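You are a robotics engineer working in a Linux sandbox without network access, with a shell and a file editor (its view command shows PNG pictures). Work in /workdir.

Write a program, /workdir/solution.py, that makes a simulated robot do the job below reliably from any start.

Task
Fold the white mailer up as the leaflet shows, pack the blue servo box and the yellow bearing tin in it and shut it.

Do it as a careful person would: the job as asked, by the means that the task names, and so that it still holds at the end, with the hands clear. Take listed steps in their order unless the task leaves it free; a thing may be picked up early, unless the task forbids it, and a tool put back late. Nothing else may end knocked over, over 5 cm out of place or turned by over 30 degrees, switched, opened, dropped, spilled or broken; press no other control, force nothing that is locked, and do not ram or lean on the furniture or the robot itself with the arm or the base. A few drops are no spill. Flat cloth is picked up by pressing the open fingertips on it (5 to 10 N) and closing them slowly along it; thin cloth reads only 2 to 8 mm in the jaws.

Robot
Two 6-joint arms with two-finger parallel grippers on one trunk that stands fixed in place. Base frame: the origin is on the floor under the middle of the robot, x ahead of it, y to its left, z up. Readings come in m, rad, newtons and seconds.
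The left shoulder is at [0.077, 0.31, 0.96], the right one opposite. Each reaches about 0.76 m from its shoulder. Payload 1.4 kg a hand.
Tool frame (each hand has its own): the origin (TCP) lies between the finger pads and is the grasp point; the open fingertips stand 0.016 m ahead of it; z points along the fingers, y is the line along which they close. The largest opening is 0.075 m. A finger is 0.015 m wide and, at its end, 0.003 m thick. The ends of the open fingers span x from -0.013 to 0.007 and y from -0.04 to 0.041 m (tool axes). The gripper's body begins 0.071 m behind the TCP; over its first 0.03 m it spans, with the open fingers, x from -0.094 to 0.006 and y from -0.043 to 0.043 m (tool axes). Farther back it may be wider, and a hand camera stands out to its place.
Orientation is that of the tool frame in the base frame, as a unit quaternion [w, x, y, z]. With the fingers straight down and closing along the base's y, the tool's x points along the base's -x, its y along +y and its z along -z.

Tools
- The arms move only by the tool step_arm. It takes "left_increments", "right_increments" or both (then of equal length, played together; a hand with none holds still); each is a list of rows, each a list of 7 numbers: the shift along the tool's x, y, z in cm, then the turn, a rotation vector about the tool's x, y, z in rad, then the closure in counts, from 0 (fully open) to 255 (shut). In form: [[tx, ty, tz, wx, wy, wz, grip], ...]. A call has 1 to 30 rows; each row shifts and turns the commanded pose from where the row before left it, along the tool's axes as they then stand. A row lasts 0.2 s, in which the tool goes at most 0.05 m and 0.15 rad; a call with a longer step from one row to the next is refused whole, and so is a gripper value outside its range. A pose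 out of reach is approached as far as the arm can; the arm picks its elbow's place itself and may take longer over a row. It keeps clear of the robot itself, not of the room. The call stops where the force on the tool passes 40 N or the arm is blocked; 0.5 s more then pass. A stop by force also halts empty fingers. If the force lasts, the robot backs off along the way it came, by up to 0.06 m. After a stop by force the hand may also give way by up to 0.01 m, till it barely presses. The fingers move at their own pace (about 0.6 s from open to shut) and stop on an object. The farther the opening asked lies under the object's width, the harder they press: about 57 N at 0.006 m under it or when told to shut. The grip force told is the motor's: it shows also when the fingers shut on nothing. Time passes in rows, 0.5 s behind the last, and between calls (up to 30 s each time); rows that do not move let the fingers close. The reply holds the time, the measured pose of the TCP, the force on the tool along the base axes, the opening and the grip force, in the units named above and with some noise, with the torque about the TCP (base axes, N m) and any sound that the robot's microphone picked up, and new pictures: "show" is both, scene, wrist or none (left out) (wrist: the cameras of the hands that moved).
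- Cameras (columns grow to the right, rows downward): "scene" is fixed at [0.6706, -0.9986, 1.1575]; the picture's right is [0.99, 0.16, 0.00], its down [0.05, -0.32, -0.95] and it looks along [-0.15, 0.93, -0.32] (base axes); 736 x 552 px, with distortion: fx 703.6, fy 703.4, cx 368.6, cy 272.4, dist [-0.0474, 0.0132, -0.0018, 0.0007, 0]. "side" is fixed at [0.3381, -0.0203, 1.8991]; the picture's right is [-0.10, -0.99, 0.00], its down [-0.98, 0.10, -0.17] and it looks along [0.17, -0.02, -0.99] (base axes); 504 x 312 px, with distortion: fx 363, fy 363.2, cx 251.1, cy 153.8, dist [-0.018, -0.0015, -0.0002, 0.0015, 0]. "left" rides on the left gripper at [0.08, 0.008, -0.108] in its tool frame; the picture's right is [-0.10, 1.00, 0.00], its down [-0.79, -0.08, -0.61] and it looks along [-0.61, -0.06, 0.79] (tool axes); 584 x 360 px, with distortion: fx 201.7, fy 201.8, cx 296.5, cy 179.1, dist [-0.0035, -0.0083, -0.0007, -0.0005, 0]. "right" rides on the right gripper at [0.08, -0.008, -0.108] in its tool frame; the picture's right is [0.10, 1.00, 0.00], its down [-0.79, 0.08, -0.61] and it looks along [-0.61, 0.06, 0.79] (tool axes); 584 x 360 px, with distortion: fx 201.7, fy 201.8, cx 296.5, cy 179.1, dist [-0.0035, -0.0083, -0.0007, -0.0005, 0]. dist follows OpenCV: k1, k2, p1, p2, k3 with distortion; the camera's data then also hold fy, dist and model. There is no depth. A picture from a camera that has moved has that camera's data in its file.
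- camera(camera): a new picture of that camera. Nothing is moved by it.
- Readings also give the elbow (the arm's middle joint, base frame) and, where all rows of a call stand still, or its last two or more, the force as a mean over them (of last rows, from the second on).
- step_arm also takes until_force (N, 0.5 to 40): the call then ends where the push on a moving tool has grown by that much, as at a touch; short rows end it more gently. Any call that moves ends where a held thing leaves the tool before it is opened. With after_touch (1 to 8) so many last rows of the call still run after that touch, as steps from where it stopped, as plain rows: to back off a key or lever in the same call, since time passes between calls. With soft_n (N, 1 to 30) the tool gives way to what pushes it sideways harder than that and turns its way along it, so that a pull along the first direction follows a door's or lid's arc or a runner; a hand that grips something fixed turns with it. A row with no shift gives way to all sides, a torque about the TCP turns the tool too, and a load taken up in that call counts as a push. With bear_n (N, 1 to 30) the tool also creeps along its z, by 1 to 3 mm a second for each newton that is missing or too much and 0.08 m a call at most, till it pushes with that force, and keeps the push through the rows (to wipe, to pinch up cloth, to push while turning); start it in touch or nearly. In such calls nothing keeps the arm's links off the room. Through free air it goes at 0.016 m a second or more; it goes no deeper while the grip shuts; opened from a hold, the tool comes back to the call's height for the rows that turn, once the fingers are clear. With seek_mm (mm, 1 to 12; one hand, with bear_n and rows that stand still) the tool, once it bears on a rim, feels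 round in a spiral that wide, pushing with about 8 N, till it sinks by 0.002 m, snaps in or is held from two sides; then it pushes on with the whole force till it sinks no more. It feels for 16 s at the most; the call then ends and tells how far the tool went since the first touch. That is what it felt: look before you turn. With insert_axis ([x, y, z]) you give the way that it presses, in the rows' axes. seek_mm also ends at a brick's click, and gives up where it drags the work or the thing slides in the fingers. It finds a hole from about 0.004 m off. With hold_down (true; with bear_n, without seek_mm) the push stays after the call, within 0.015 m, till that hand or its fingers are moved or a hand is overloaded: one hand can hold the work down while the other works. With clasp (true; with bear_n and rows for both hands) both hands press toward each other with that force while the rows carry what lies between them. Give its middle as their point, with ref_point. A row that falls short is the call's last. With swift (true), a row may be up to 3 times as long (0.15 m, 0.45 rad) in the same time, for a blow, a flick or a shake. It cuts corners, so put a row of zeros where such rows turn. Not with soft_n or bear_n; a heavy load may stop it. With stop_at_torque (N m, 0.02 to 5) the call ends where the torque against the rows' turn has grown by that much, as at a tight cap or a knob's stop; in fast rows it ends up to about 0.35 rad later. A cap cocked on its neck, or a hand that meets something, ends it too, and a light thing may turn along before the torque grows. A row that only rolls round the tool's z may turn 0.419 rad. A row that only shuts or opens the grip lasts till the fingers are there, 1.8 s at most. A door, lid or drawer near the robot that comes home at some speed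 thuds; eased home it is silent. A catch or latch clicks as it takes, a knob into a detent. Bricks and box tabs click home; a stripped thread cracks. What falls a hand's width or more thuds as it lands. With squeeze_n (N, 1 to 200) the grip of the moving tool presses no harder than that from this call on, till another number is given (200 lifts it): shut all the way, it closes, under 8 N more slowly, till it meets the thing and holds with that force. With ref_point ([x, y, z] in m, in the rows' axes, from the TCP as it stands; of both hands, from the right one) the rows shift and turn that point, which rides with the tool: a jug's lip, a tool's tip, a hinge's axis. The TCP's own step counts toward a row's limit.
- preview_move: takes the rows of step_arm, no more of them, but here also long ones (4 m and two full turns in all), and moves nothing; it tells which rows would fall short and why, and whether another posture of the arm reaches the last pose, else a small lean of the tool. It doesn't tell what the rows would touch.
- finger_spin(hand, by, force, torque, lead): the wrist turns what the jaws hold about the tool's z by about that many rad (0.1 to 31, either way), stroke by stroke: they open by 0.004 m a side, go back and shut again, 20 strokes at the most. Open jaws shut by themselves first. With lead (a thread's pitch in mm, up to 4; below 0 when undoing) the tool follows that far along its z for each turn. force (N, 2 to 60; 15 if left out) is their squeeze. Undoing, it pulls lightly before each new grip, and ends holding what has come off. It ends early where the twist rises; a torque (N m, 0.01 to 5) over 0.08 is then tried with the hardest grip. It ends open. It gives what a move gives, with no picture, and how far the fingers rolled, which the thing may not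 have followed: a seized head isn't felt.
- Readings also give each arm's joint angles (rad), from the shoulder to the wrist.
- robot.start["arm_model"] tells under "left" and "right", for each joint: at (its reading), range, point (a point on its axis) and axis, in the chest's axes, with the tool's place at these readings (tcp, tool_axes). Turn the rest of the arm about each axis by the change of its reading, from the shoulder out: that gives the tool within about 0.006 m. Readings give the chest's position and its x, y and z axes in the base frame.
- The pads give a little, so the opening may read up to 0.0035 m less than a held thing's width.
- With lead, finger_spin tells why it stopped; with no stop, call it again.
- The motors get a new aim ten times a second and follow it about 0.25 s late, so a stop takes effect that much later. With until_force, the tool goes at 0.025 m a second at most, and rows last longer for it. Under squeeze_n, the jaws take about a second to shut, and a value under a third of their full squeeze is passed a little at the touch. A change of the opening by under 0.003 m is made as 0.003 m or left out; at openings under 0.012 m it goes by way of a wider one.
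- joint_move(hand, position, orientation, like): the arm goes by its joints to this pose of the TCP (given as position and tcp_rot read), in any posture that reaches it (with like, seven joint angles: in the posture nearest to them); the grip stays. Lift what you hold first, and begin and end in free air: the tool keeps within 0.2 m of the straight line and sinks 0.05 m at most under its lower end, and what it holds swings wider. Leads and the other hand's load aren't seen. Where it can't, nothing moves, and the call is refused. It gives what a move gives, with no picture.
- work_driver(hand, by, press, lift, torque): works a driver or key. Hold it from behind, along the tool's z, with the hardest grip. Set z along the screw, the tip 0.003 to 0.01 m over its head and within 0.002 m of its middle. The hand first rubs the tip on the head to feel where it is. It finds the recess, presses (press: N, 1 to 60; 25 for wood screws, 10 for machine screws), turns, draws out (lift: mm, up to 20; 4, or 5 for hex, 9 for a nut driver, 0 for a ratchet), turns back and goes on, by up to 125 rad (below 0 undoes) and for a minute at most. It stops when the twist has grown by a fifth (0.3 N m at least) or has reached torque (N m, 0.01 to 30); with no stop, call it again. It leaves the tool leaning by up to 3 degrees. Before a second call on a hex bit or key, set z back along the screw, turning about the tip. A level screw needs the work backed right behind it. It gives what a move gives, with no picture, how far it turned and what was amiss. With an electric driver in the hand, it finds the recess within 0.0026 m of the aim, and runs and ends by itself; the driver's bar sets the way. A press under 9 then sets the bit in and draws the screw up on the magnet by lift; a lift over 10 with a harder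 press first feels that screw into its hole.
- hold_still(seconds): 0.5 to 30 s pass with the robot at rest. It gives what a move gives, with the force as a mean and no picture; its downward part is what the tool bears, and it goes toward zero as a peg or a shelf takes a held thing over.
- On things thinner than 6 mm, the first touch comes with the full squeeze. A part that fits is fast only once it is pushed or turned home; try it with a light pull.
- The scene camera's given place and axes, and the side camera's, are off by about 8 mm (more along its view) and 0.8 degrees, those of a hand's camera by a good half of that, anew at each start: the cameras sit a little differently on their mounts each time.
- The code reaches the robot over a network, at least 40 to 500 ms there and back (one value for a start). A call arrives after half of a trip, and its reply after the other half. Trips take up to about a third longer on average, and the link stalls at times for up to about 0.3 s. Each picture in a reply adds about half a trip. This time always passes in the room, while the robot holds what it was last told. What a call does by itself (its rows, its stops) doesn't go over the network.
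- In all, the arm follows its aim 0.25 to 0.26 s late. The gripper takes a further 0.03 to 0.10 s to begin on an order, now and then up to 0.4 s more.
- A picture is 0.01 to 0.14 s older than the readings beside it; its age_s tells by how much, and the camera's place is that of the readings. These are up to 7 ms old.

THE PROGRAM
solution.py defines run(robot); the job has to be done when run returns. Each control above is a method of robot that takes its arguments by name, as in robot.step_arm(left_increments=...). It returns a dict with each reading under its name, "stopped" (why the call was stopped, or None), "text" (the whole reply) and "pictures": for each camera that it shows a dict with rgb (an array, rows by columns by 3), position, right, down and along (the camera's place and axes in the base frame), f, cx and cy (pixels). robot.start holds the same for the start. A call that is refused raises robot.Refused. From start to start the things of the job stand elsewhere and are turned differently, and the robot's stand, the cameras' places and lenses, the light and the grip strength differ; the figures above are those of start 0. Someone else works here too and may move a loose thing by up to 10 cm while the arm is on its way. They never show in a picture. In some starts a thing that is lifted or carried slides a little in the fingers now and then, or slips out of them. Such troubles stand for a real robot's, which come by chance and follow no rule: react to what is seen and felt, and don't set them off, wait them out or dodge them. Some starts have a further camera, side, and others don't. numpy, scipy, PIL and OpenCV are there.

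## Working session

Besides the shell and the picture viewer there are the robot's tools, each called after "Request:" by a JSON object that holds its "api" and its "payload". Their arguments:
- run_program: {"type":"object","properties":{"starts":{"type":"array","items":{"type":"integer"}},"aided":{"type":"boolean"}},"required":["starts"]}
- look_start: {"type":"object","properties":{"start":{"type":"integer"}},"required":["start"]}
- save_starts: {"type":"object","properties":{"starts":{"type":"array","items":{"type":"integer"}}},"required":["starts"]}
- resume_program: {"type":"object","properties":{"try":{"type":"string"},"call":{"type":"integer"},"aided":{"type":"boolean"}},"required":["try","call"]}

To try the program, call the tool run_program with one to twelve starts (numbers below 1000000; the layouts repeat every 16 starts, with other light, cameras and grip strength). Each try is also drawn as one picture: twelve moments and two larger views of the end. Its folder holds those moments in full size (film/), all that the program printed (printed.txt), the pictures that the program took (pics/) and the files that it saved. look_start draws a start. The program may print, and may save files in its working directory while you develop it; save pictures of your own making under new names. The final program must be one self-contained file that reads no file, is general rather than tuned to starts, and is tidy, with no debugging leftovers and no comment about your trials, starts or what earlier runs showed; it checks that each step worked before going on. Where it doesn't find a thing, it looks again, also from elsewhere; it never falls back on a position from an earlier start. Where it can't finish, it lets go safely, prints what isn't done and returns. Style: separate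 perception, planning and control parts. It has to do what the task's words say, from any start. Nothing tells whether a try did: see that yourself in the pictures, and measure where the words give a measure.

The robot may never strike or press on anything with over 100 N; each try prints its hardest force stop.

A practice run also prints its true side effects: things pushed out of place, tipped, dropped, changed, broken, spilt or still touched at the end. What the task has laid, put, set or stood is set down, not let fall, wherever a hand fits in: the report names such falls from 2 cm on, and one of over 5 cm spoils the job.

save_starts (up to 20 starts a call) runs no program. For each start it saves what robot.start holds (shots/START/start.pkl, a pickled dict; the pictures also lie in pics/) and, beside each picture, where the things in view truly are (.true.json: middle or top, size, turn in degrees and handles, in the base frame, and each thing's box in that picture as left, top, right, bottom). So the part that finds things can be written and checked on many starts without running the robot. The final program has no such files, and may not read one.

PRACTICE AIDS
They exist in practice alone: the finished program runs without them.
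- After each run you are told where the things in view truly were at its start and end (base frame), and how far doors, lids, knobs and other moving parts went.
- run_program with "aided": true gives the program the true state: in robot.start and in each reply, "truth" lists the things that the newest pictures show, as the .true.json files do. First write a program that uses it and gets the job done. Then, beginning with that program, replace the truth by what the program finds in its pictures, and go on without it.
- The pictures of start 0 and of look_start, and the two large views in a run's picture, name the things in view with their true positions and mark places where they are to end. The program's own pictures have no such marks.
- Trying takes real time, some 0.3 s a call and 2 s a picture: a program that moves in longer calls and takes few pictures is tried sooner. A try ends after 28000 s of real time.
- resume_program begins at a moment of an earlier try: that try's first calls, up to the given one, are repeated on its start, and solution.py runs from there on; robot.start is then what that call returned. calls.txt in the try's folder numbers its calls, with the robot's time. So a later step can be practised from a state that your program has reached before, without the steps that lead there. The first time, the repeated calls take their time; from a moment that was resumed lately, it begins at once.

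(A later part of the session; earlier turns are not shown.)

```bash
cd /workdir; cat src/50_planning.py src/60_control.py src/70_survey.py
```

```text
# ======================================================================================
# Planning
# ======================================================================================

class Way:
    """A point on a hand's way: its true pose, opening (m) and the push (N) it is to give.

    The step is the longest row (m) on the leg that leads there; rest is rows spent there.
    """

    FREE = 0.03

    def __init__(self, tool, opening=None, push=(0, 0, 0), step=FREE, rest=0):
        self.tool, self.opening, self.push = tool, opening, np.asarray(push, float)
        self.step, self.rest = step, rest


UP = np.array([0.0, 0.0, 1.0])
HAND_CORNERS = np.array([mm(x, y, z) for xs, ys, zs in (((105,), (-20, 20), (-96, -129)),
                                                        ((-94, 8), (-48, 48), (-54, -84)),
                                                        ((-74, -14), (-28, 28), (-120, -160, -200)))
                         for x in xs for y in ys for z in zs])
SHELF_X, SHELF_Z = 0.16, 0.905


def leaning(bearing, lean, roll=0):
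    """Tool axes with the fingers leaning toward a bearing; unrolled, the camera trails (degrees)."""
    return rot_z(rad(bearing)) @ rot_y(-rad(lean)) @ DOWN @ rot_z(rad(roll))


def tip_at(point, R):
    """The tool's pose with the middle of the fingertips at a point."""
    return pose(point - R @ TIP, R)


def tip_drop(R, opening=0.0):
    """How far the fingertips' lowest corner lies under their middle."""
    return 0.0063 * abs(R[2, 0]) + (0.004 + opening / 2) * abs(R[2, 1])


def ease(arm, tools):
    """How freely an arm takes these poses: from 1 on, clear of its joints' ends and the trunk."""
    worst = np.inf
    for tool in tools:
        tool = getattr(tool, "tool", tool)
        corners = apply(tool, HAND_CORNERS)
        body = np.maximum(corners[:, 0] - SHELF_X, corners[:, 2] - SHELF_Z).min()
        worst = min(worst, joint_room(arm.joints(tool)) / 0.08, body / 0.025)
        if worst < 0:
            break
    return worst


def first_free(arm, plans):
    """The first of these ways that the arm takes freely, else the freest; and its ease."""
    best = (None, -np.inf)
    for plan in plans:
        score = ease(arm, plan)
        if score > best[1]:
            best = (plan, score)
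        if score >= 1:
            break
    return best


# Nooks in the flat blank's rim: a fingertip's place in them, the way out, how well they hold it.
NOOKS = [(mm(side * x, y, 0), unit([side * out_x, out_y, 0]), cone) for side in (1, -1)
         for x, y, out_x, out_y, cone in ((154, 63, 1, 1, 70), (154, -63, 1, -1, 70),
                                          (110, 121, 1, 0.3, 65), (90, 227, 1, 0.8, 60))]
NOOKS.append((mm(0, -116, 0), unit([0, -1, 0]), 38))
CAGES = [(a, b) for a in NOOKS for b in NOOKS if a is not b
         and unit(a[0] - b[0]) @ a[1] > np.cos(rad(a[2])) and unit(b[0] - a[0]) @ b[1] > np.cos(rad(b[2]))]


def cage_way(start, end, nook, opposite, R):
    """A fingertip goes down into a nook of the blank, takes it along and leaves it."""
    blanks = [blend(start, end, t) for t in np.linspace(0, 1, 7)]
    spots = np.array([apply(T, nook[0]) for T in blanks]) + UP * tip_drop(R)
    inward = np.array([T[:3, :3] @ unit(opposite[0] - nook[0]) for T in blanks])
    onward = np.gradient(spots, axis=0)
    onward /= np.linalg.norm(onward, axis=1)[:, None] + 0.002
    beside = spots[0] + 0.015 * start[:3, :3] @ nook[1]
    leave = 0.007 * end[:3, :3] @ nook[1]

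    def at(spot, push=(0, 0, 0), **pace):
        return Way(tip_at(spot, R), 0, push, **pace)

    return [at(beside + 0.06 * UP), at(beside + 0.025 * UP), at(beside, -2 * UP, step=0.008, rest=1),
            at(spots[0], 2.6 * inward[0] - 2 * UP, step=0.006, rest=1),
            *[at(spots[k], inward[k] + 1.6 * onward[k] - 2 * UP, step=0.012) for k in range(7)],
            at(spots[-1], inward[-1] - 2 * UP, rest=1),
            at(spots[-1] + leave + 0.002 * UP, step=0.004),
            at(spots[-1] + 2 * leave + 0.06 * UP, step=0.02)]


def plan_slide(arms, blank, goal, table_edge):
    """Ways for both hands that slide the blank as far toward a goal as one stroke can."""
    turn = gap(blank, goal)[1]
    for part in np.array([1, 0.7, 0.5, 0.3, 0.15]) * min(1, rad(65) / (turn + 1e-9)):
        end, choices = blend(blank, goal, part), []
        for cage in CAGES:
            spots = np.array([apply(blend(blank, end, t), [nook[0] for nook in cage]) for t in (0, 0.5, 1)])
            if spots[..., 0].min() < table_edge + 0.022 or (spots[:, 0, 1] - spots[:, 1, 1]).min() < 0.14:
                continue
            ways, cost = {}, sum(70 - nook[2] for nook in cage) / 200 + 0.05 * unit(cage[0][1] + cage[1][1] + UP)[1]**2
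            for hand, nook, opposite, spot in zip(HANDS, cage, cage[::-1], spots[1]):
                bearing = deg(np.arctan2(*(spot - arm_root(hand))[1::-1]))
                ways[hand], score = first_free(arms[hand], (
                    cage_way(blank, end, nook, opposite, leaning(bearing, lean, roll * SIDE[hand]))
                    for lean in (0, 7, 14, 20) for roll in (0, 45, -45, 80, -80)))
                cost += 1 + ways[hand][0].tool[2, 2] if score >= 1 else np.inf
            choices.append((cost, ways))
        if choices and min(cost for cost, _ in choices) < np.inf:
            return min(choices, key=lambda choice: choice[0])[1], end
    raise Unfinished("the blank lies where the hands cannot slide it")


def pinch_way(crease, along, width, tilt, flip, turn=48, press=13, behind=0.004):
    """One finger holds the blank down behind a crease while the other takes the flap's edge up.

    Returns the way down, the pinch and the way off.
    """
    opening = min(width + behind + 0.008, OPENING)
    R = rot_x(rad(-2.5)) @ rot_y(rad(tilt)) @ rot_z(np.pi * flip) @ DOWN
    down = tip_at(np.array([along, opening / 2 - behind, BOARD / 2 + 0.0063 * abs(R[2, 0])]), R)
    pivot = np.array([0, -behind - 0.004, BOARD])

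    def at(height, turn, jaws, force, inward=0.0, **pace):
        turned = pose(pivot + UP * height) @ pose(R=rot_x(rad(turn))) @ pose(-pivot - [0, inward, 0])
        return Way(crease @ turned @ down, jaws, -force * UP, **pace)

    shut, bite = width - 0.02, (opening - width - behind) / 2
    return ([at(0.06, 0, opening, 0), at(0.025, 0, opening, 0), at(0, 0, opening, 1, step=0.008),
             at(0, 0, opening, press, rest=1)],
            [at(0, 0, shut, press, bite, rest=4), at(0, turn, shut, press, bite, step=0.012)],
            [at(0, turn, OPENING, 3, step=0.02, rest=2), at(0.03, turn, OPENING, 0, step=0.02),
             at(0.07, turn / 2, OPENING, 0)])


def hold_way(box, spot, R, press=12):
    """A shut hand comes down on a flat panel and presses it to the table; and its way back."""
    R = box[:3, :3] @ R
    point = apply(box, mm(*spot, 3)) + UP * tip_drop(R)

    def at(height, force=0, **pace):
        return Way(tip_at(point + height * UP, R), 0, -force * UP, **pace)

    return ([at(0.08), at(0.025), at(0, 1, step=0.008), at(0, press, rest=1)],
            [at(0, 1), at(0.012, step=0.008), at(0.08)])


def round_crease(crease, along, radius, angle, behind):
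    """A point behind a flap that stands at an angle (mm, degrees)."""
    return apply(crease, mm(along, 0, 1.5) + rot_x(rad(angle)) @ mm(0, radius, -behind))


# ======================================================================================
# Control
# ======================================================================================

def read_pose(reply, hand):
    w, x, y, z = reply[f"{hand}_tcp_rot"]
    return pose(reply[f"{hand}_position"], Rotation.from_quat([x, y, z, w]).as_matrix())


class Hands:
    """Moves both hands in true poses, making up for the joints' errors and friction."""

    ROWS_PER_CALL = 30

    def __init__(self, robot):
        self.robot, self.reply = robot, robot.start
        self.cameras = list(robot.start["pictures"])
        self.arms, self.command, self.goal, self.aim, self.heading = {}, {}, {}, {}, {}
        for hand in HANDS:
            tool = read_pose(self.reply, hand)
            seat = inverse(tool) @ View(robot.start["pictures"][hand]).pose
            self.arms[hand] = ArmModel(hand, seat)
            self.command[hand] = tool
            self.goal[hand] = Way(tool, self.reply[f"{hand}_gripper_width"])
            self.aim[hand], self.heading[hand] = self.joints(hand), np.zeros(6)
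        self.friction = {hand: JOINT_FRICTION.copy() for hand in HANDS}
        self.fixed = {}

    def joints(self, hand):
        return backward(hand, read_pose(self.reply, hand))

    def tool(self, hand):
        """Where the hand truly is."""
        q = self.joints(hand)
        flex = JOINT_FLEX * joint_load(hand, q, self.goal[hand].push)
        return self.arms[hand].tool(q - flex, self.heading[hand])

    def width(self, hand):
        return self.reply[f"{hand}_gripper_width"]

    def recalibrated(self):
        """Restate the hands' goals after their models have changed."""
        for hand in HANDS:
            self.goal[hand].tool = self.arms[hand].tool(self.aim[hand], self.heading[hand])

    def look(self, camera):
        view = View(self.robot.camera(camera=camera)["pictures"][camera])
        if camera in HANDS:
            view.pose = self.tool(camera) @ self.arms[camera].camera_in_tool()
        elif camera in self.fixed:
            view.pose = self.fixed[camera]
        return view

    def _rows(self, hand, way):
        """The increments that take the command to one point of a way."""
        arm = self.arms[hand]
        q = arm.joints(way.tool, self.heading[hand])
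        if joint_room(q) < -0.02:
            raise Unfinished(f"the {hand} hand cannot reach {np.round(way.tool[:3, 3], 3)}")
        self.heading[hand] = np.clip(self.heading[hand] + (q - self.aim[hand]) / 0.002, -1, 1)
        self.aim[hand], self.goal[hand] = q, way
        lead = self.friction[hand] * self.heading[hand]
        lead += joint_load(hand, q, way.push) * (1 / JOINT_STIFFNESS + JOINT_FLEX)
        return self._row_to(hand, q + lead)

    def _row_to(self, hand, q):
        target = forward(hand, np.clip(q, JOINT_LOW + 0.003, JOINT_HIGH - 0.003))
        step = inverse(self.command[hand]) @ target
        shift, turn = step[:3, 3], rot_log(step[:3, :3])
        part = min(1, 0.048 / (np.linalg.norm(shift) + 1e-9), 0.145 / (np.linalg.norm(turn) + 1e-9))
        self.command[hand] = self.command[hand] @ nudge(part * np.concatenate([shift, turn]))
        closure = int(round(255 * np.clip(1 - self.goal[hand].opening / OPENING, 0, 1)))
        return [*map(float, 100 * part * shift), *map(float, part * turn), closure]

    def _send(self, rows, **options):
        self.reply = self.robot.step_arm(**{f"{h}_increments": r for h, r in rows.items()}, **options)
        if self.reply["stopped"] or "out of reach" in self.reply["text"]:
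            for hand in HANDS if self.reply["stopped"] else rows:
                self.command[hand] = read_pose(self.reply, hand)
                self.aim[hand], self.heading[hand] = self.joints(hand), np.zeros(6)
                self.goal[hand] = Way(self.tool(hand), self.goal[hand].opening)
            return False
        return True

    def move(self, ways, **options):
        """Take the hands along their ways together; false if the robot stopped short.

        ways: {hand: a pose, a Way or a list of them}.
        """
        ways = {h: [w if isinstance(w, Way) else Way(w) for w in (v if isinstance(v, list) else [v])]
                for h, v in ways.items()}
        dense = {hand: [self.goal[hand]] for hand in ways}
        for k in range(max(map(len, ways.values()))):
            legs = {h: (dense[h][-1], v[k] if k < len(v) else dense[h][-1]) for h, v in ways.items()}
            paths = {hand: self._path(hand, *leg) for hand, leg in legs.items()}
            count = max(self._row_count(paths[hand], *leg) for hand, leg in legs.items())
            rest = max(v[k].rest for v in ways.values() if k < len(v))
            for hand, (a, b) in legs.items():
                opening = a.opening if b.opening is None else b.opening
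                dense[hand] += [Way(paths[hand](t), opening, a.push + t * (b.push - a.push))
                                for t in [*(np.arange(1, count + 1) / count)] + [1] * rest]
        dense = {hand: way[1:] for hand, way in dense.items()}
        for hand, way in dense.items():
            for point in way:
                if not self.arms[hand].reaches(point.tool, -0.02):
                    raise Unfinished(f"the {hand} hand cannot reach {np.round(point.tool[:3, 3], 3)}")
        for first in range(0, len(next(iter(dense.values()))), self.ROWS_PER_CALL):
            rows = {hand: [self._rows(hand, point) for point in way[first:first + self.ROWS_PER_CALL]]
                    for hand, way in dense.items()}
            if not self._send(rows, **options):
                return False
        return True

    def _path(self, hand, a, b):
        """The poses along a leg: straight where it is slow, else evenly by the joints."""
        if b.step < Way.FREE:
            return lambda t: blend(a.tool, b.tool, t)
        first, last = backward(hand, a.tool), backward(hand, b.tool)
        return lambda t: b.tool if t == 1 else forward(hand, first + t * (last - first))

    @staticmethod
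    def _row_count(path, a, b):
        tools = [path(t) for t in np.linspace(0, 1, 5)]
        shift, turn = 4 * np.max([gap(*pair) for pair in zip(tools, tools[1:])], 0)
        rows = max(shift / b.step, turn / min(0.125, 6 * b.step), np.linalg.norm(b.push - a.push) / 6)
        return max(1, int(np.ceil(rows - 1e-3)))

def park_pose(hand):
    return pose((0.25, -0.40 * SIDE[hand], 0.96), DOWN)


def survey_poses(hand, blank, count, start):
    """Varied poses from which a hand's camera sees the blank, each reachable from the last."""
    chance = np.random.default_rng(0)
    middle = apply(blank, mm(0, 30, 0))
    poses, last = [], start
    for _ in range(20000):
        p = middle + [chance.uniform(-0.13, 0.08), chance.uniform(-0.13, 0.13), chance.uniform(0.06, 0.16)]
        bearing = np.arctan2(*(p - arm_root(hand))[1::-1])
        lean, swing = chance.uniform(-45, 20), chance.uniform(-45, 45)
        roll = chance.uniform(20, 95) * (-1)**len(poses)
        tool = pose(p, rot_z(bearing) @ rot_y(rad(lean)) @ rot_x(rad(swing)) @ rot_z(rad(roll)) @ DOWN)
        eye, sight = apply(tool, mm(80, 0, -108)), tool[:3, :3] @ [-0.45, 0, 0.89]
        spot = eye + sight * (TABLE_Z - eye[2]) / min(sight[2], -0.1)
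        low = apply(tool, [mm(-95, -70, -55), mm(-95, 70, -55), mm(100, 0, -110)])[:, 2].min()
        if sight[2] > -0.7 or np.linalg.norm(spot - middle) > 0.08 or low < TABLE_Z + 0.06 or p[0] > 0.52:
            continue
        if all(joint_room(backward(hand, blend(last, tool, t))) > 0.08 for t in np.linspace(0.1, 1, 10)):
            poses.append(tool)
            last = tool
            if len(poses) == count:
                break
    return poses


def survey(hands):
    """Find the flat blank and learn from it where hands and cameras truly are."""
    hands.move({hand: Way(park_pose(hand), OPENING) for hand in HANDS})
    fixed = {name: hands.look(name) for name in hands.cameras if name not in HANDS}
    blank, _ = search_blank(fixed.values())
    records, fingertips = [], {}
    for hand in HANDS:
        views, lags = [], []
        hover = pose((0.33, -0.2 * SIDE[hand], 0.9), DOWN)
        hands.move({hand: hover})
        for tool in survey_poses(hand, blank, 8, hover):
            hands.move({hand: Way(tool, rest=1)})
            view = hands.look(hand)
            seen = Sighting(view, search_blank([view], blank)[0])
            views.append(view)
            if seen.count:
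                records.append((hand, hands.joints(hand), hands.heading[hand].copy(), seen, 0))
            lags.append((backward(hand, hands.command[hand]) - hands.joints(hand)) * hands.heading[hand])
        hands.friction[hand] = (np.median(lags, 0) + JOINT_FRICTION) / 2
        note("friction", hand, np.round(deg(np.median(lags, 0)), 2), np.round(deg(np.std(lags, 0)), 2))
        fingertips[hand] = (views[0], find_fingertips(views, hands.arms[hand].seat))
        hands.move({hand: [hover, park_pose(hand)]})
    (blank,), misfits = calibrate(hands.arms, records, fingertips, [blank])
    note("misfits", np.round(misfits, 1))
    hands.recalibrated()
    for name, view in fixed.items():
        seen = Sighting(view, search_blank([view])[0])
        if seen.count:
            hands.fixed[name] = blank @ seen.camera
    return blank
```

```bash
cd /workdir; cat dev/harness.py dev/xlib.py
```

```text
# development only
import pickle,glob,os,time,traceback
np.set_printoptions(precision=4,suppress=True,linewidth=170)
_LOG=open('log.txt','w');SHOTS=[]
def note(*a): print(*a,file=_LOG,flush=True)
SHORT=lambda n:''.join(w[0] for w in n.replace('white mailer ','').split()).upper()
class Spy:
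    def __init__(s,robot): s.r=robot;s.start=robot.start;s.n=0;s.Refused=robot.Refused;s.last=robot.start;s.truth={};s.tag='';s._tr(robot.start)
    def _tr(s,r):
        t=r.get('truth')
        if isinstance(t,dict): t=t['things']
        s.fresh={x['name']:x for x in t or []};s.truth.update(s.fresh)
    def __getattr__(s,name):
        f=getattr(s.r,name)
        def g(**k):
            r=f(**k);s.n+=1;s._tr(r)
            if 'time_s' in r: s.last=r
            extra=[l for l in r['text'].split('\n') if l and not any(l.startswith(k) for k in('left_','right_','chest','time_s','left joints allow','right joints allow','taken','stops so far'))]
            if extra or r['stopped']: note('  #%d'%s.n,*[e.split('(the readings')[0].split('; the comm')[0] for e in extra or [r['stopped']]])
            return r
        return g
_look=Hands.look
def _look2(self,camera,tag=None):
    v=_look(self,camera);sp=self.robot
    SHOTS.append(dict(tag=f'{camera} {sp.tag if tag is None else tag} #{sp.n}',cam=camera,pic=dict(rgb=v.rgb,position=v.pose[:3,3],right=v.pose[:3,0],down=v.pose[:3,1],along=v.pose[:3,2],f=v.focal[0],fy=v.focal[1],cx=v.centre[0],cy=v.centre[1],dist=v.distortion),truth=dict(sp.fresh),tools={h:self.tool(h) for h in HANDS},widths={h:self.width(h) for h in HANDS},joints={h:self.joints(h) for h in HANDS},W=getattr(self,'W',None)))
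    return v
Hands.look=_look2
def true_frame(sp):
    m=sp.truth['white mailer'];return on_table(*m['centre'][:2],rad(m['yaw']))
def angles(sp,only=None):
    m=sp.truth.get('white mailer')
    if not m: return ''
    return ' '.join(f'{SHORT(n)}={t["now"]:.0f}' for n,t in sorted(sp.fresh.items()) if 'now' in t and (SHORT(n) in only.split() if only else abs(t['now'])>0.5))+f' @{m["centre"][0]*1000:.0f},{m["centre"][1]*1000:.0f},{m["yaw"]:.0f}'+(f' tilt {m["tilt"]}' if m.get('tilt') else '')
def checkpoint(hands,name,**state):
    sp=hands.robot;d={k:v for k,v in hands.__dict__.items() if k not in('robot','reply')}
    d['arms']={h:(a.seat,a.errors) for h,a in hands.arms.items()};d['goal']={h:w.__dict__ for h,w in hands.goal.items()}
    r=sp.hold_still(seconds=0.5);hands.reply=r
    pickle.dump(dict(h=d,state=state,n=sp.n,truth=sp.truth,name=name,key=(r['time_s'],r['left_position'],r['right_position'])),open(f'ck_{name}.pkl','wb'));note(f'CHECKPOINT {name} call {sp.n}')
def restore(sp):
    r=sp.start
    if r['time_s']==0: return None,None,None
    best=None
    for f in glob.glob('/workdir/runs/*/ck_*.pkl'):
        c=pickle.load(open(f,'rb'));k=c['key'];e=abs(k[0]-r['time_s'])*0.001+np.abs(np.r_[k[1],k[2]]-np.r_[r['left_position'],r['right_position']]).sum()-1e-14*os.path.getmtime(f)
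        if best is None or e<best[0]: best=(e,c,f)
    e,c,f=best;note('resumed',f,round(e,4))
    h=Hands.__new__(Hands);h.__dict__.update(c['h']);h.robot=sp;h.reply=r;sp.n=c['n'];sp.truth={**c['truth'],**sp.truth}
    for k in HANDS:
        a=ArmModel(k,h.arms[k][0]);a.errors=h.arms[k][1];h.arms[k]=a;h.goal[k]=Way(**h.goal[k])
    return h,c['name'],c['state']
def run(robot):
    sp=Spy(robot);t=time.time()
    try: main(sp)
    except Exception: note(traceback.format_exc()[-900:])
    finally:
        note('calls',sp.n,'real',round(time.time()-t));pickle.dump(SHOTS,open('shots.pkl','wb'))
def begin(sp):
    hands,name,state=restore(sp)
    if hands is None:
        hands=Hands(sp);B=survey(hands)
        if sp.truth: hands.W=B@inverse(true_frame(sp));note('world shift',np.round((B-true_frame(sp))[:2,3]*1000,1),round(deg(yaw_of(hands.W)),1))
        checkpoint(hands,'survey',B=B);return hands,'survey',dict(B=B)
    return hands,name,state
def at(B,p,R,tip=TIP): return B@pose(mm(*p)-R@tip,R)
def where(hands,h,B,tip=TIP): return np.round(apply(inverse(B)@hands.tool(h),tip)*1000,1)
def att(toward,t,roll=0): return rot_z(rad(toward))@rot_y(-rad(t))@DOWN@rot_z(rad(roll))
def tilted(toward,t): return att(toward,t)[:,2]
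def truthB(hands): return hands.W@true_frame(hands.robot)
def now(sp,n): return sp.truth['white mailer '+n]['now']
def status(hands,B,tag,*hs):
    note(tag,*[f"{h[0]}{where(hands,h,B)} w{hands.width(h)*1000:.0f}/{hands.reply[h+'_gripper_force']:.0f} F{np.round(B[:3,:3].T@hands.reply[h+'_contact_force']).astype(int)}" for h in hs],angles(hands.robot))
def lowest(R,w=0):
    "how far the fingertips' lowest corner lies under their middle (mm)"
    return 6.3*abs(R[2,0])+(4+w*500)*abs(R[2,1])

def cage(hands,A,C,nooks,press=2.0,mu=0.8,step=0.012,squeeze=1.0):
    T=np.linspace(0,1,7);P={h:np.array([apply(blend(A,C,t),mm(*nooks[h],0)) for t in T]) for h in HANDS};ways={}
    for h in HANDS:
        s=SIDE[h];R=attitude([0,0,-1],[-.5,-s,0]);I=P[OTHER[h]]-P[h];I/=np.linalg.norm(I,axis=1)[:,None]
        D=np.gradient(P[h],axis=0);D/=np.linalg.norm(D,axis=1)[:,None];dn=np.array([0,0,-press])
        out=A[:3,:3]@np.r_[np.sign(nooks[h]),0]*.009
        def W(p,f=(0,0,0),**k): return Way(pose(p-R@TIP,R),0,f,**k)
        ways[h]=[[W(P[h][0]+out+[0,0,.06]),W(P[h][0]+out+[0,0,.025]),W(P[h][0]+out,dn,step=.008,rest=1)],
                 [W(P[h][0],dn+I[0]*(squeeze+mu*press),step=.006,rest=1)],
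                 [W(P[h][k],dn+I[k]*squeeze+D[k]*mu*press,step=step) for k in range(7)]+[W(P[h][6],dn+I[6]*squeeze,rest=1)],
                 [W(P[h][6]-.006*I[6]+[0,0,.002],step=.004),W(P[h][6]-.01*I[6]+[0,0,.05],step=.02)]]
    for k in range(4):
        hands.move({h:ways[h][k] for h in HANDS})
        if k<3: status(hands,(A,A,C)[k],'cage',*HANDS)
    note('wanted',np.round((inverse(hands.W)@C)[:2,3]*1000),round(deg(yaw_of(inverse(hands.W)@C))),'got',angles(hands.robot))
def W(B,p,R,opening=0,push=(0,0,0),**k): return Way(tip_at(apply(B,mm(*p)),B[:3,:3]@R),opening,B[:3,:3]@np.array(push,float),**k)
def polar(name,along,r,th,off,ang={}): return round_crease(crease_frame(name,{k:rad(v) for k,v in ang.items()}),along,r,th,off)*1000
def flat(x): return [x] if isinstance(x,Way) else [w for y in x for w in flat(y)]
def lift(hands,h,n,al,wd,wait=4,**k):
    sp=hands.robot;only=' '.join(SHORT(k) for k in CREASES if k.startswith(n) or 'top' in n and k==h+' inner wall')
    for attempt in range(4):
        C=truthB(hands)@crease_frame(n)
        for t,flip in((t,f) for t in sorted(range(-45,46,5),key=abs) for f in((0,1) if h=='left' else (1,0))):
            on,bite,off=w=pinch_way(C,al,wd,t,flip,**k)
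            if ease(hands.arms[h],flat(w))>=1: break
        ok=hands.move({h:on}) and hands.move({h:bite},squeeze_n=9)
        held=ok and hands.width(h)>wd-.014 and hands.reply[h+'_gripper_force']>3
        note(n,t,flip,held,where(hands,h,C),round(hands.width(h)*1000,1),hands.reply[h+'_gripper_force'],angles(sp,only))
        if held: sp.hold_still(seconds=wait)
        hands.move({h:off if ok else on[0]});note('  ',angles(sp,only))
        if held: break
def ang(sp): return {k:sp.truth['white mailer '+k]['now'] for k in CREASES if 'white mailer '+k in sp.truth}
def sweep(B,n,A,al,th,r,off,att,f=0,rad_f=0,**k):
    C=crease_frame(n,{k:rad(v) for k,v in A.items()})
    return W(B,round_crease(C,al,r,th,off)*1000,leaning(*att),0,C[:3,:3]@rot_x(rad(th))@[0,-rad_f,f],**{'step':.012,**k})
def seen(hands,h,B,n,A,tag,only):
    p=where(hands,h,B@crease_frame(n,{k:rad(v) for k,v in A.items()}));note(tag,'al%.0f r%.0f th%.0f'%(p[0],np.hypot(p[1],p[2]-1.5),deg(np.arctan2(p[2]-1.5,p[1]))%360),angles(hands.robot,only))
def up(w,d=.05,v=UP,**k): return Way(pose(d*np.asarray(v))@w.tool,w.opening,**k)
def roll_way(B,h,y=-15,tilt=22):
    s=SIDE[h];C=B@crease_frame(h+' outer wall');out=[]
    def at(I,lean,gap,f=(0,0),t=tilt,**k):
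        R=rot_x(rad(-lean))@rot_y(rad(t*s))@rot_z(np.pi*(s>0))@DOWN
        mid=mm(-s*y,*I)+rot_x(rad(-lean))@mm(0,gap/2,0)
        return Way(C@tip_at(mid,R),gap/1000,C[:3,:3]@np.r_[0,f],**{'step':.012,**k})
    def P(r,a): return np.array([r*np.cos(rad(a)),r*np.sin(rad(a))])
    enter=[at((145,70),50,0,t=0,step=.03),at((142,28),50,0,t=0,step=.03),at((138,9),50,0,t=0,step=.008)]
    rise=[at((105,9),50,0,(-.5,0),t=0,step=.008)]+[at(P(103,a)+[0,1.5],55,g,P(.8,a+90),t=t,step=.015) for a,g,t in((20,0,5),(40,0,10),(60,20,15),(80,45,20),(97,60,22))]
    over=[]
    for psi,oz in((130,38),(155,36),(180,35),(205,32),(230,27),(250,23)):
        I=np.array([-3.5,61])+P(41,psi)+P(3,psi-90);d=np.array([2.5,oz])-I
        over.append(at(I,min(55,deg(np.arctan2(-d[1],d[0]))),np.hypot(*d),P(1.2,psi+90)*[0,1] if psi>150 else P(1,psi+90),step=.008))
    home=at((-3.5,22),0,0,(0,-1),rest=5)
    return enter,rise,over,home,[at((-3.5-15,22),0,30,rest=3),at((-3.5-15,85),0,30,step=.02)]
def jaws(B,h,mid,lean,gap,f=(0,0),y=-15,t=22,**k):
    s=SIDE[h];C=B@crease_frame(h+' outer wall');R=rot_x(rad(-lean))@rot_y(rad(t*s))@rot_z(np.pi*(s>0))@DOWN
    return Way(C@tip_at(mm(-s*y,*mid),R),gap/1000,C[:3,:3]@np.r_[0,f],**{'step':.008,**k})
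def score_way(crease, along, width, tilt, flip, turn=48, press=18, opening=OPENING, drag=.006,inward=0):
    R=rot_y(rad(tilt))@rot_z(np.pi*flip)@DOWN
    low=.0063*abs(R[2,0])
    def at(edge,turn,height=0,push=(0,0),jaws=opening,about=0,**pace):
        # turned about the outer finger's tip (about=0) or the inner one's
        tool=tip_at(np.array([along,edge-opening/2,low+(BOARD if about else 0)]),R)
        pivot=np.array([0,edge-about*(opening+.004),BOARD if about else 0])
        return Way(crease@pose(pivot+UP*height)@pose(R=rot_x(rad(turn)))@pose(-pivot)@tool,jaws,crease[:3,:3]@np.r_[0,push],**pace)
    a,b=width+.010,width-drag
    on=[at(a,-8,.06),at(a,-8,.025),at(a,-8,0,(0,-1.5),step=.008,rest=1),at(b,-8,0,(-1.2,-1.2),step=.004,rest=1)]
    down=[at(b,-2.3,0,(-.5,-3),step=.004),at(b,-1.5,0,(0,-press),about=1,rest=1)]
    shut=width-.02
    bite=[at(b,-1.5,0,(0,-press),shut,1,rest=3)]+[at(b,t,0,(-inward,-press),shut,1,step=.012) for t in(3,7,12,18,26,36,turn)]
    off=[at(b,turn,0,(0,-3),OPENING,1,step=.02,rest=2),at(b,turn,.03,(0,0),OPENING,1,step=.02),at(b,turn/2,.07,(0,0),OPENING,1)]
    return on,down,bite,off
def score(hands,h,n,al,wd,wait=4,squeeze=6,**k):
    sp=hands.robot;only=' '.join(SHORT(k) for k in CREASES if k.startswith(n) or 'top' in n and k==h+' inner wall')
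    def st(t): 
        C=truthB(hands)@crease_frame(n);w=hands.width(h);s=np.sign((C[:3,:3].T@hands.tool(h)[:3,1])[1])
        note(' ',t,'A',where(hands,h,C,TIP-[0,s*w/2,0])[1:],'B',where(hands,h,C,TIP+[0,s*w/2,0])[1:],round(w*1000,1),hands.reply[h+'_gripper_force'],np.round(C[:3,:3].T@hands.reply[h+'_contact_force'])[1:],angles(sp,only))
    C=truthB(hands)@crease_frame(n)
    for t,flip in((t,f) for t in sorted(range(-45,46,5),key=abs) for f in((0,1) if h=='left' else (1,0))):
        on,down,bite,off=w=score_way(C,al,wd,t,flip,**k)
        if ease(hands.arms[h],flat(w))>=1: break
    note(n,t,flip)
    hands.move({h:on[:3]},squeeze_n=squeeze);st('land');hands.move({h:on[3:]});st('drag');hands.move({h:down});st('down')
    hands.move({h:bite[0]});st('bite');[(hands.move({h:b}),st('turn')) for b in bite[1:]]
    sp.hold_still(seconds=wait)
    hands.move({h:off});note('  ',angles(sp,only))
def fing(B,h,I,lean,gap,f=(0,0),y=-15,t=22,**k):
    "by the inner finger's tip"
    return jaws(B,h,np.array(I)+gap/2*np.array([np.cos(rad(lean)),-np.sin(rad(lean))]),lean,gap,f,y,t,**k)
def P2(r,a): return np.array([r*np.cos(rad(a)),r*np.sin(rad(a))])
def inner_tip(hands,h,C):
    w=hands.width(h);s=np.sign((C[:3,:3].T@hands.tool(h)[:3,1])[1]);return where(hands,h,C,TIP-[0,s*w/2,0])[1:],where(hands,h,C,TIP+[0,s*w/2,0])[1:]
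def strad(B,h,o,beta,s,gap,c=0,f=(0,0),**k):
    return jaws(B,h,P2(59,o)+[0,1.5]-P2(s,beta)+P2(c,beta-90),90-beta,gap,f,**k)
def chain(B,h,o,t,i,r=42,d=45,f=(0,0),off=(0,0),top=57,**k):
    O=P2(r,o)+[0,1.5]+P2(2+off[0],o-90);I=P2(59,o)+[0,1.5]+P2(6.9,o+t)+P2(d,o+t+i)+P2(2+off[1],o+t+i-90)
    v=O-I;lean=deg(np.arctan2(-v[1],v[0]))
    return fing(B,h,I,min(lean,top),min(np.hypot(*v),72),f,**k)
def mir(h,b,l,r): return (b,l,r) if h=='left' else (180-b,l,-r)
def holder(hands,h,B,spot,at,f):
    "designed for the right hand"
    s=SIDE[h];return hold_way(B,(s*spot[0],spot[1]),leaning(*mir(OTHER[h],*at)),f)
def back_wall(hands):
    sp=hands.robot;B=truthB(hands);L='left';n='back wall'
    on,off=hold_way(B,(70,-5),leaning(150,38,-90),14)
    def P(th,x,o,lean,f=1.2,fx=0,**k):
        return W(B,polar('back wall',x,124,th,o),leaning(10-10*min(th/60,1),lean,-85),0,f*rot_x(rad(th))@UP+[fx,0,0],**{'step':.012,**k})
    R=leaning(10,52,-85)
    def st(t): p=where(hands,'left',B);note(t,p,round(deg(np.arctan2(p[2]-1.5,p[1]-56.5))),angles(sp,'BW L LLW ROW LBE RBE'))
    hands.move({L:[W(B,(-165,180,70),R),W(B,(-160,180,30),R),W(B,(-155,180,10),R,step=.008),W(B,(-155,180,10),R,rest=1)],'right':on})
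    hands.move({L:[W(B,(-102,180,10),R,0,(1,0,0),step=.008),P(12,-98,0,56,fx=1),P(30,-96,0,65,fx=1),P(46,-96,0,68,fx=1)]});st('up')
    sp.hold_still(seconds=2)
    hands.move({L:[P(25,-100,0,65,0),P(7,-105,0,58,0),P(7,-65,0,58,0,fx=.5)]+[P(th,-60,o,l) for th,o,l in((20,6,68),(45,8,70),(70,8,65),(90,8,60),(108,8,60))]});st('108')
    sp.hold_still(seconds=2)
    hands.move({L:[P(th,-60,8,60,0,step=.025) for th in(90,70,50)]});st('back')
    B=truthB(hands);on2,off2=hold_way(B,(145,-20),leaning(172,33,90),15)
    hands.move({'right':off});hands.move({'right':on2})
    hands.move({L:[P(th,-60,8,60) for th in(70,90,110,125,138)]});st('138')
    S=lambda th,r,x,a,f,rf=0,**k:sweep(B,n,{},x,th,r,7,a,f,rf,**k)
    a=(-25,33,10)
    hands.move({L:[S(138,105,-55,(-5,54,-65),1.3,.8),S(138,90,-50,(-10,48,-45),1.5,1),S(138,70,-40,(-18,40,-17),2,1.3),S(138,47,-30,a,3,1.8)]});st('slid')
    hands.move({L:[S(146,47,-30,a,8),S(153,47,-30,a,14,rest=2)]});st('pressed')
    sp.hold_still(seconds=3);st('held')
    hands.move({L:[S(140,47,-30,a,3),S(135,70,-40,(-18,40,-17),1,-.5),S(132,105,-55,(-5,54,-65),.8,-.5)]+[P(th,-60,8,60,0,step=.025) for th in(125,105,85,70)]});st('back')
    hands.move({'right':off2,L:W(B,(-190,120,120),leaning(0,55,-85),step=.025)})
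def front_wall(hands):
    sp=hands.robot;B=truthB(hands);L='left';A={}
    on,off=hold_way(B,(35,20),leaning(165,35,-25),18)
    n='front wall';at=(28,42,20);path=[sweep(B,n,A,40,th,r,o,at,f) for th,r,o,f in((12,74,8,0),(23,55,14,.5),(38,52,13,1.5),(55,50,10,2),(75,49,7,2.3),(95,48,7,2.4),(115,48,7,2.4),(132,47,7,2.4),(146,47,7,8),(153,47,7,14))]
    hands.move({L:[W(B,(-170,-60,120),leaning(10,35,0)),up(path[0],.07),up(path[0],.02),path[0]],'right':on})
    hands.move({L:path[1:]});seen(hands,L,B,n,A,'fw','FW BW LFE');sp.hold_still(seconds=3);seen(hands,L,B,n,A,'held','FW BW LFE')
    hands.move({L:[sweep(B,n,A,40,138,48,7,at,2)]+[sweep(B,n,A,40,th,49,7,at,step=.025) for th in(110,80,70)]});seen(hands,L,B,n,A,'back','FW BW LFE')
    hands.move({L:up(hands.goal[L],.06)})
def ears(hands,h):
    sp=hands.robot;B=truthB(hands);A=ang(sp);s=-SIDE[h];H=h[0].upper();only=f'FW BW {H}FE {H}BE'
    n=h+' front ear';a0=A[n]-22
    path=[sweep(B,n,A,-92*s,th,40,8,mir(h,20-20*np.clip(th/100,0,1),40,0),f) for th,f in((a0,0),(a0+25,.5),(10,.8),(40,.8),(70,.8),(100,.8),(125,.8),(145,1.5))]
    hands.move({h:[up(path[0],.06),*path]});seen(hands,h,B,n,A,'ear',only);sp.hold_still(seconds=3)
    hands.move({h:[sweep(B,n,A,-92*s,th,42,8,mir(h,0,40,0),step=.025) for th in(110,70)]})
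    n=h+' back ear';a0=A[n]-22
    path=[sweep(B,n,A,92*s,th,42,8,mir(h,b,l,-88),f) for th,b,l,f in((a0,0,50,0),(a0+25,0,50,.5),(10,5,50,.8),(40,25,50,.8),(70,40,52,.8),(100,45,56,.8),(125,45,58,.8),(145,45,58,1.5))]
    out=-B[:3,0]*s
    hands.move({h:[W(B,(-170*s,0,90),leaning(*mir(h,0,45,-45))),up(up(path[0],.05,out),.03),up(path[0],.04,out),*path]});seen(hands,h,B,n,A,'ear',only);sp.hold_still(seconds=3)
    hands.move({h:[sweep(B,n,A,92*s,th,42,8,mir(h,40,52,-88),step=.025) for th in(110,70)]+[W(B,(-180*s,-20,100),leaning(*mir(h,20,45,-60)))]});note(angles(sp))
def repush(hands,h):
    sp=hands.robot;B=truthB(hands);A={};s=-SIDE[h]
    at=mir(h,28,42,20);p=[sweep(B,'front wall',A,60*s,th,50,7,at,f) for th,f in((60,0),(80,.6),(95,1))]
    hands.move({h:[W(B,(-130*s,-100,110),leaning(*at)),up(p[0],.05),*p]});note('fw',angles(sp,'FW BW'))
    hands.move({h:[p[1],p[0],up(p[0],.05),W(B,(-190*s,-20,120),leaning(*mir(h,10,50,-50)))]})
    p=[sweep(B,'back wall',A,-65*s,th,124,8,mir(h,0,60,-85),f,step=.02) for th,f in((65,0),(80,.3),(95,.5))];out=W(B,(-190*s,120,110),leaning(*mir(h,0,55,-85)))
    hands.move({h:[out,*p]});note('bw',angles(sp,'FW BW'))
    hands.move({h:[p[1],p[0],out]});note(angles(sp))
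def leave(hands,h,B):
    hands.move({h:[up(hands.goal[h],.012,step=.008),up(hands.goal[h],.09),W(B,(170*SIDE[h],-30,130),leaning(*mir(h,10,30,-30)))]})
def ear_hold(B,h,lean=38):
    s=SIDE[h];R=leaning(*mir(h,0,lean,180));E=lambda z,g,f,**k:W(B,(96*s,0,z),R,g/1000,(0,0,-f),**k)
    return [E(130,72,0),E(85,72,0),E(63,72,1,step=.008),E(62,72,6,rest=1),E(59,60,7,rest=1),E(55,48,8,rest=1),E(52,38,8,rest=2)]
def roll(hands,L,B,finish=True):
    sp=hands.robot;C=B@crease_frame(L+' outer wall');H=L[0].upper()
    def st(t): note(t,*inner_tip(hands,L,C),round(hands.width(L)*1000),hands.reply[L+'_gripper_force'],angles(sp,f'{H}OW {H}WT {H}IW FW BW {H}FE {H}BE'))
    hands.move({L:[fing(B,L,P2(84,52),55,25,P2(.4,140)),fing(B,L,P2(80,68),55,35,P2(.6,160)),fing(B,L,P2(79,82),55,40,(-.8,0))]},squeeze_n=10);st('risen')
    for I,lean,gap,f in(((-3,77),55,44,(-1.5,-.5)),((-9,75),55,42,(-2.5,-2)),((-14,70),50,38,(-2,-3.5)),((-19,64),45,34,(-1,-4))):
        hands.move({L:fing(B,L,I,lean,gap,f)});st(I)
    for s,r,d,f in(((89,80,45),36,22,(0,-2.5)),((89,88,55),33,30,(0,-1.5)),((89,90,70),26,38,(0,-1.2))):
        hands.move({L:chain(B,L,*s,r,d,f)});st(s)
    hands.move({L:jaws(B,L,(-3.5,23),0,0,(0,-3),rest=3)},squeeze_n=10);st('sq10')
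    hands.move({L:jaws(B,L,(-3.5,23),0,0,(0,-3),rest=3)},squeeze_n=30);st('sq30')
    if finish: hands.move({L:roll_way(B,L)[-1]});st('off');hands.look(L)
def E_(B,h,g,f=12,lean=38,**k): return W(B,(96*SIDE[h],0,np.interp(g,(18,38,48,60,72),(47,53,57,61,63))),leaning(*mir(h,0,lean,180)),g/1000,(0,0,-f),**k)
def roll(hands,L,B,finish=True,other=None):
    sp=hands.robot;C=B@crease_frame(L+' outer wall');H=L[0].upper()
    def st(t): note(t,*inner_tip(hands,L,C),round(hands.width(L)*1000),hands.reply[L+'_gripper_force'],angles(sp,f'{H}OW {H}WT {H}IW FW BW {H}FE {H}BE {H}LW'))
    def close(*G):
        if other: hands.move({other:[E_(B,other,g,rest=1) for g in G]});st(f'closed {G[-1]}')
    hands.move({L:[fing(B,L,P2(84,52),55,25,P2(.4,140)),fing(B,L,P2(80,68),55,35,P2(.6,160)),fing(B,L,P2(79,84),55,40,(-.8,0))]},squeeze_n=10);st('risen')
    close(60,48,36,28)
    for I,lean,gap,f in(((-3,77),55,44,(-1.5,-.5)),((-9,75),55,42,(-2.5,-2)),((-14,70),50,38,(-2,-3.5)),((-19,64),45,34,(-1,-4))):
        hands.move({L:fing(B,L,I,lean,gap,f)});st(I)
    close(16)
    for s,r,d,f in(((89,80,45),36,22,(0,-2.5)),((89,88,55),33,30,(0,-1.5)),((89,90,70),26,38,(0,-1.2))):
        hands.move({L:chain(B,L,*s,r,d,f)});st(s)
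    hands.move({L:jaws(B,L,(-3.5,23),0,0,(0,-3),rest=3)},squeeze_n=10);st('sq10')
    hands.move({L:jaws(B,L,(-3.5,23),0,0,(0,-3),rest=3)},squeeze_n=30);st('sq30')
    if finish: hands.move({L:roll_way(B,L)[-1]});st('off');hands.look(L)
```

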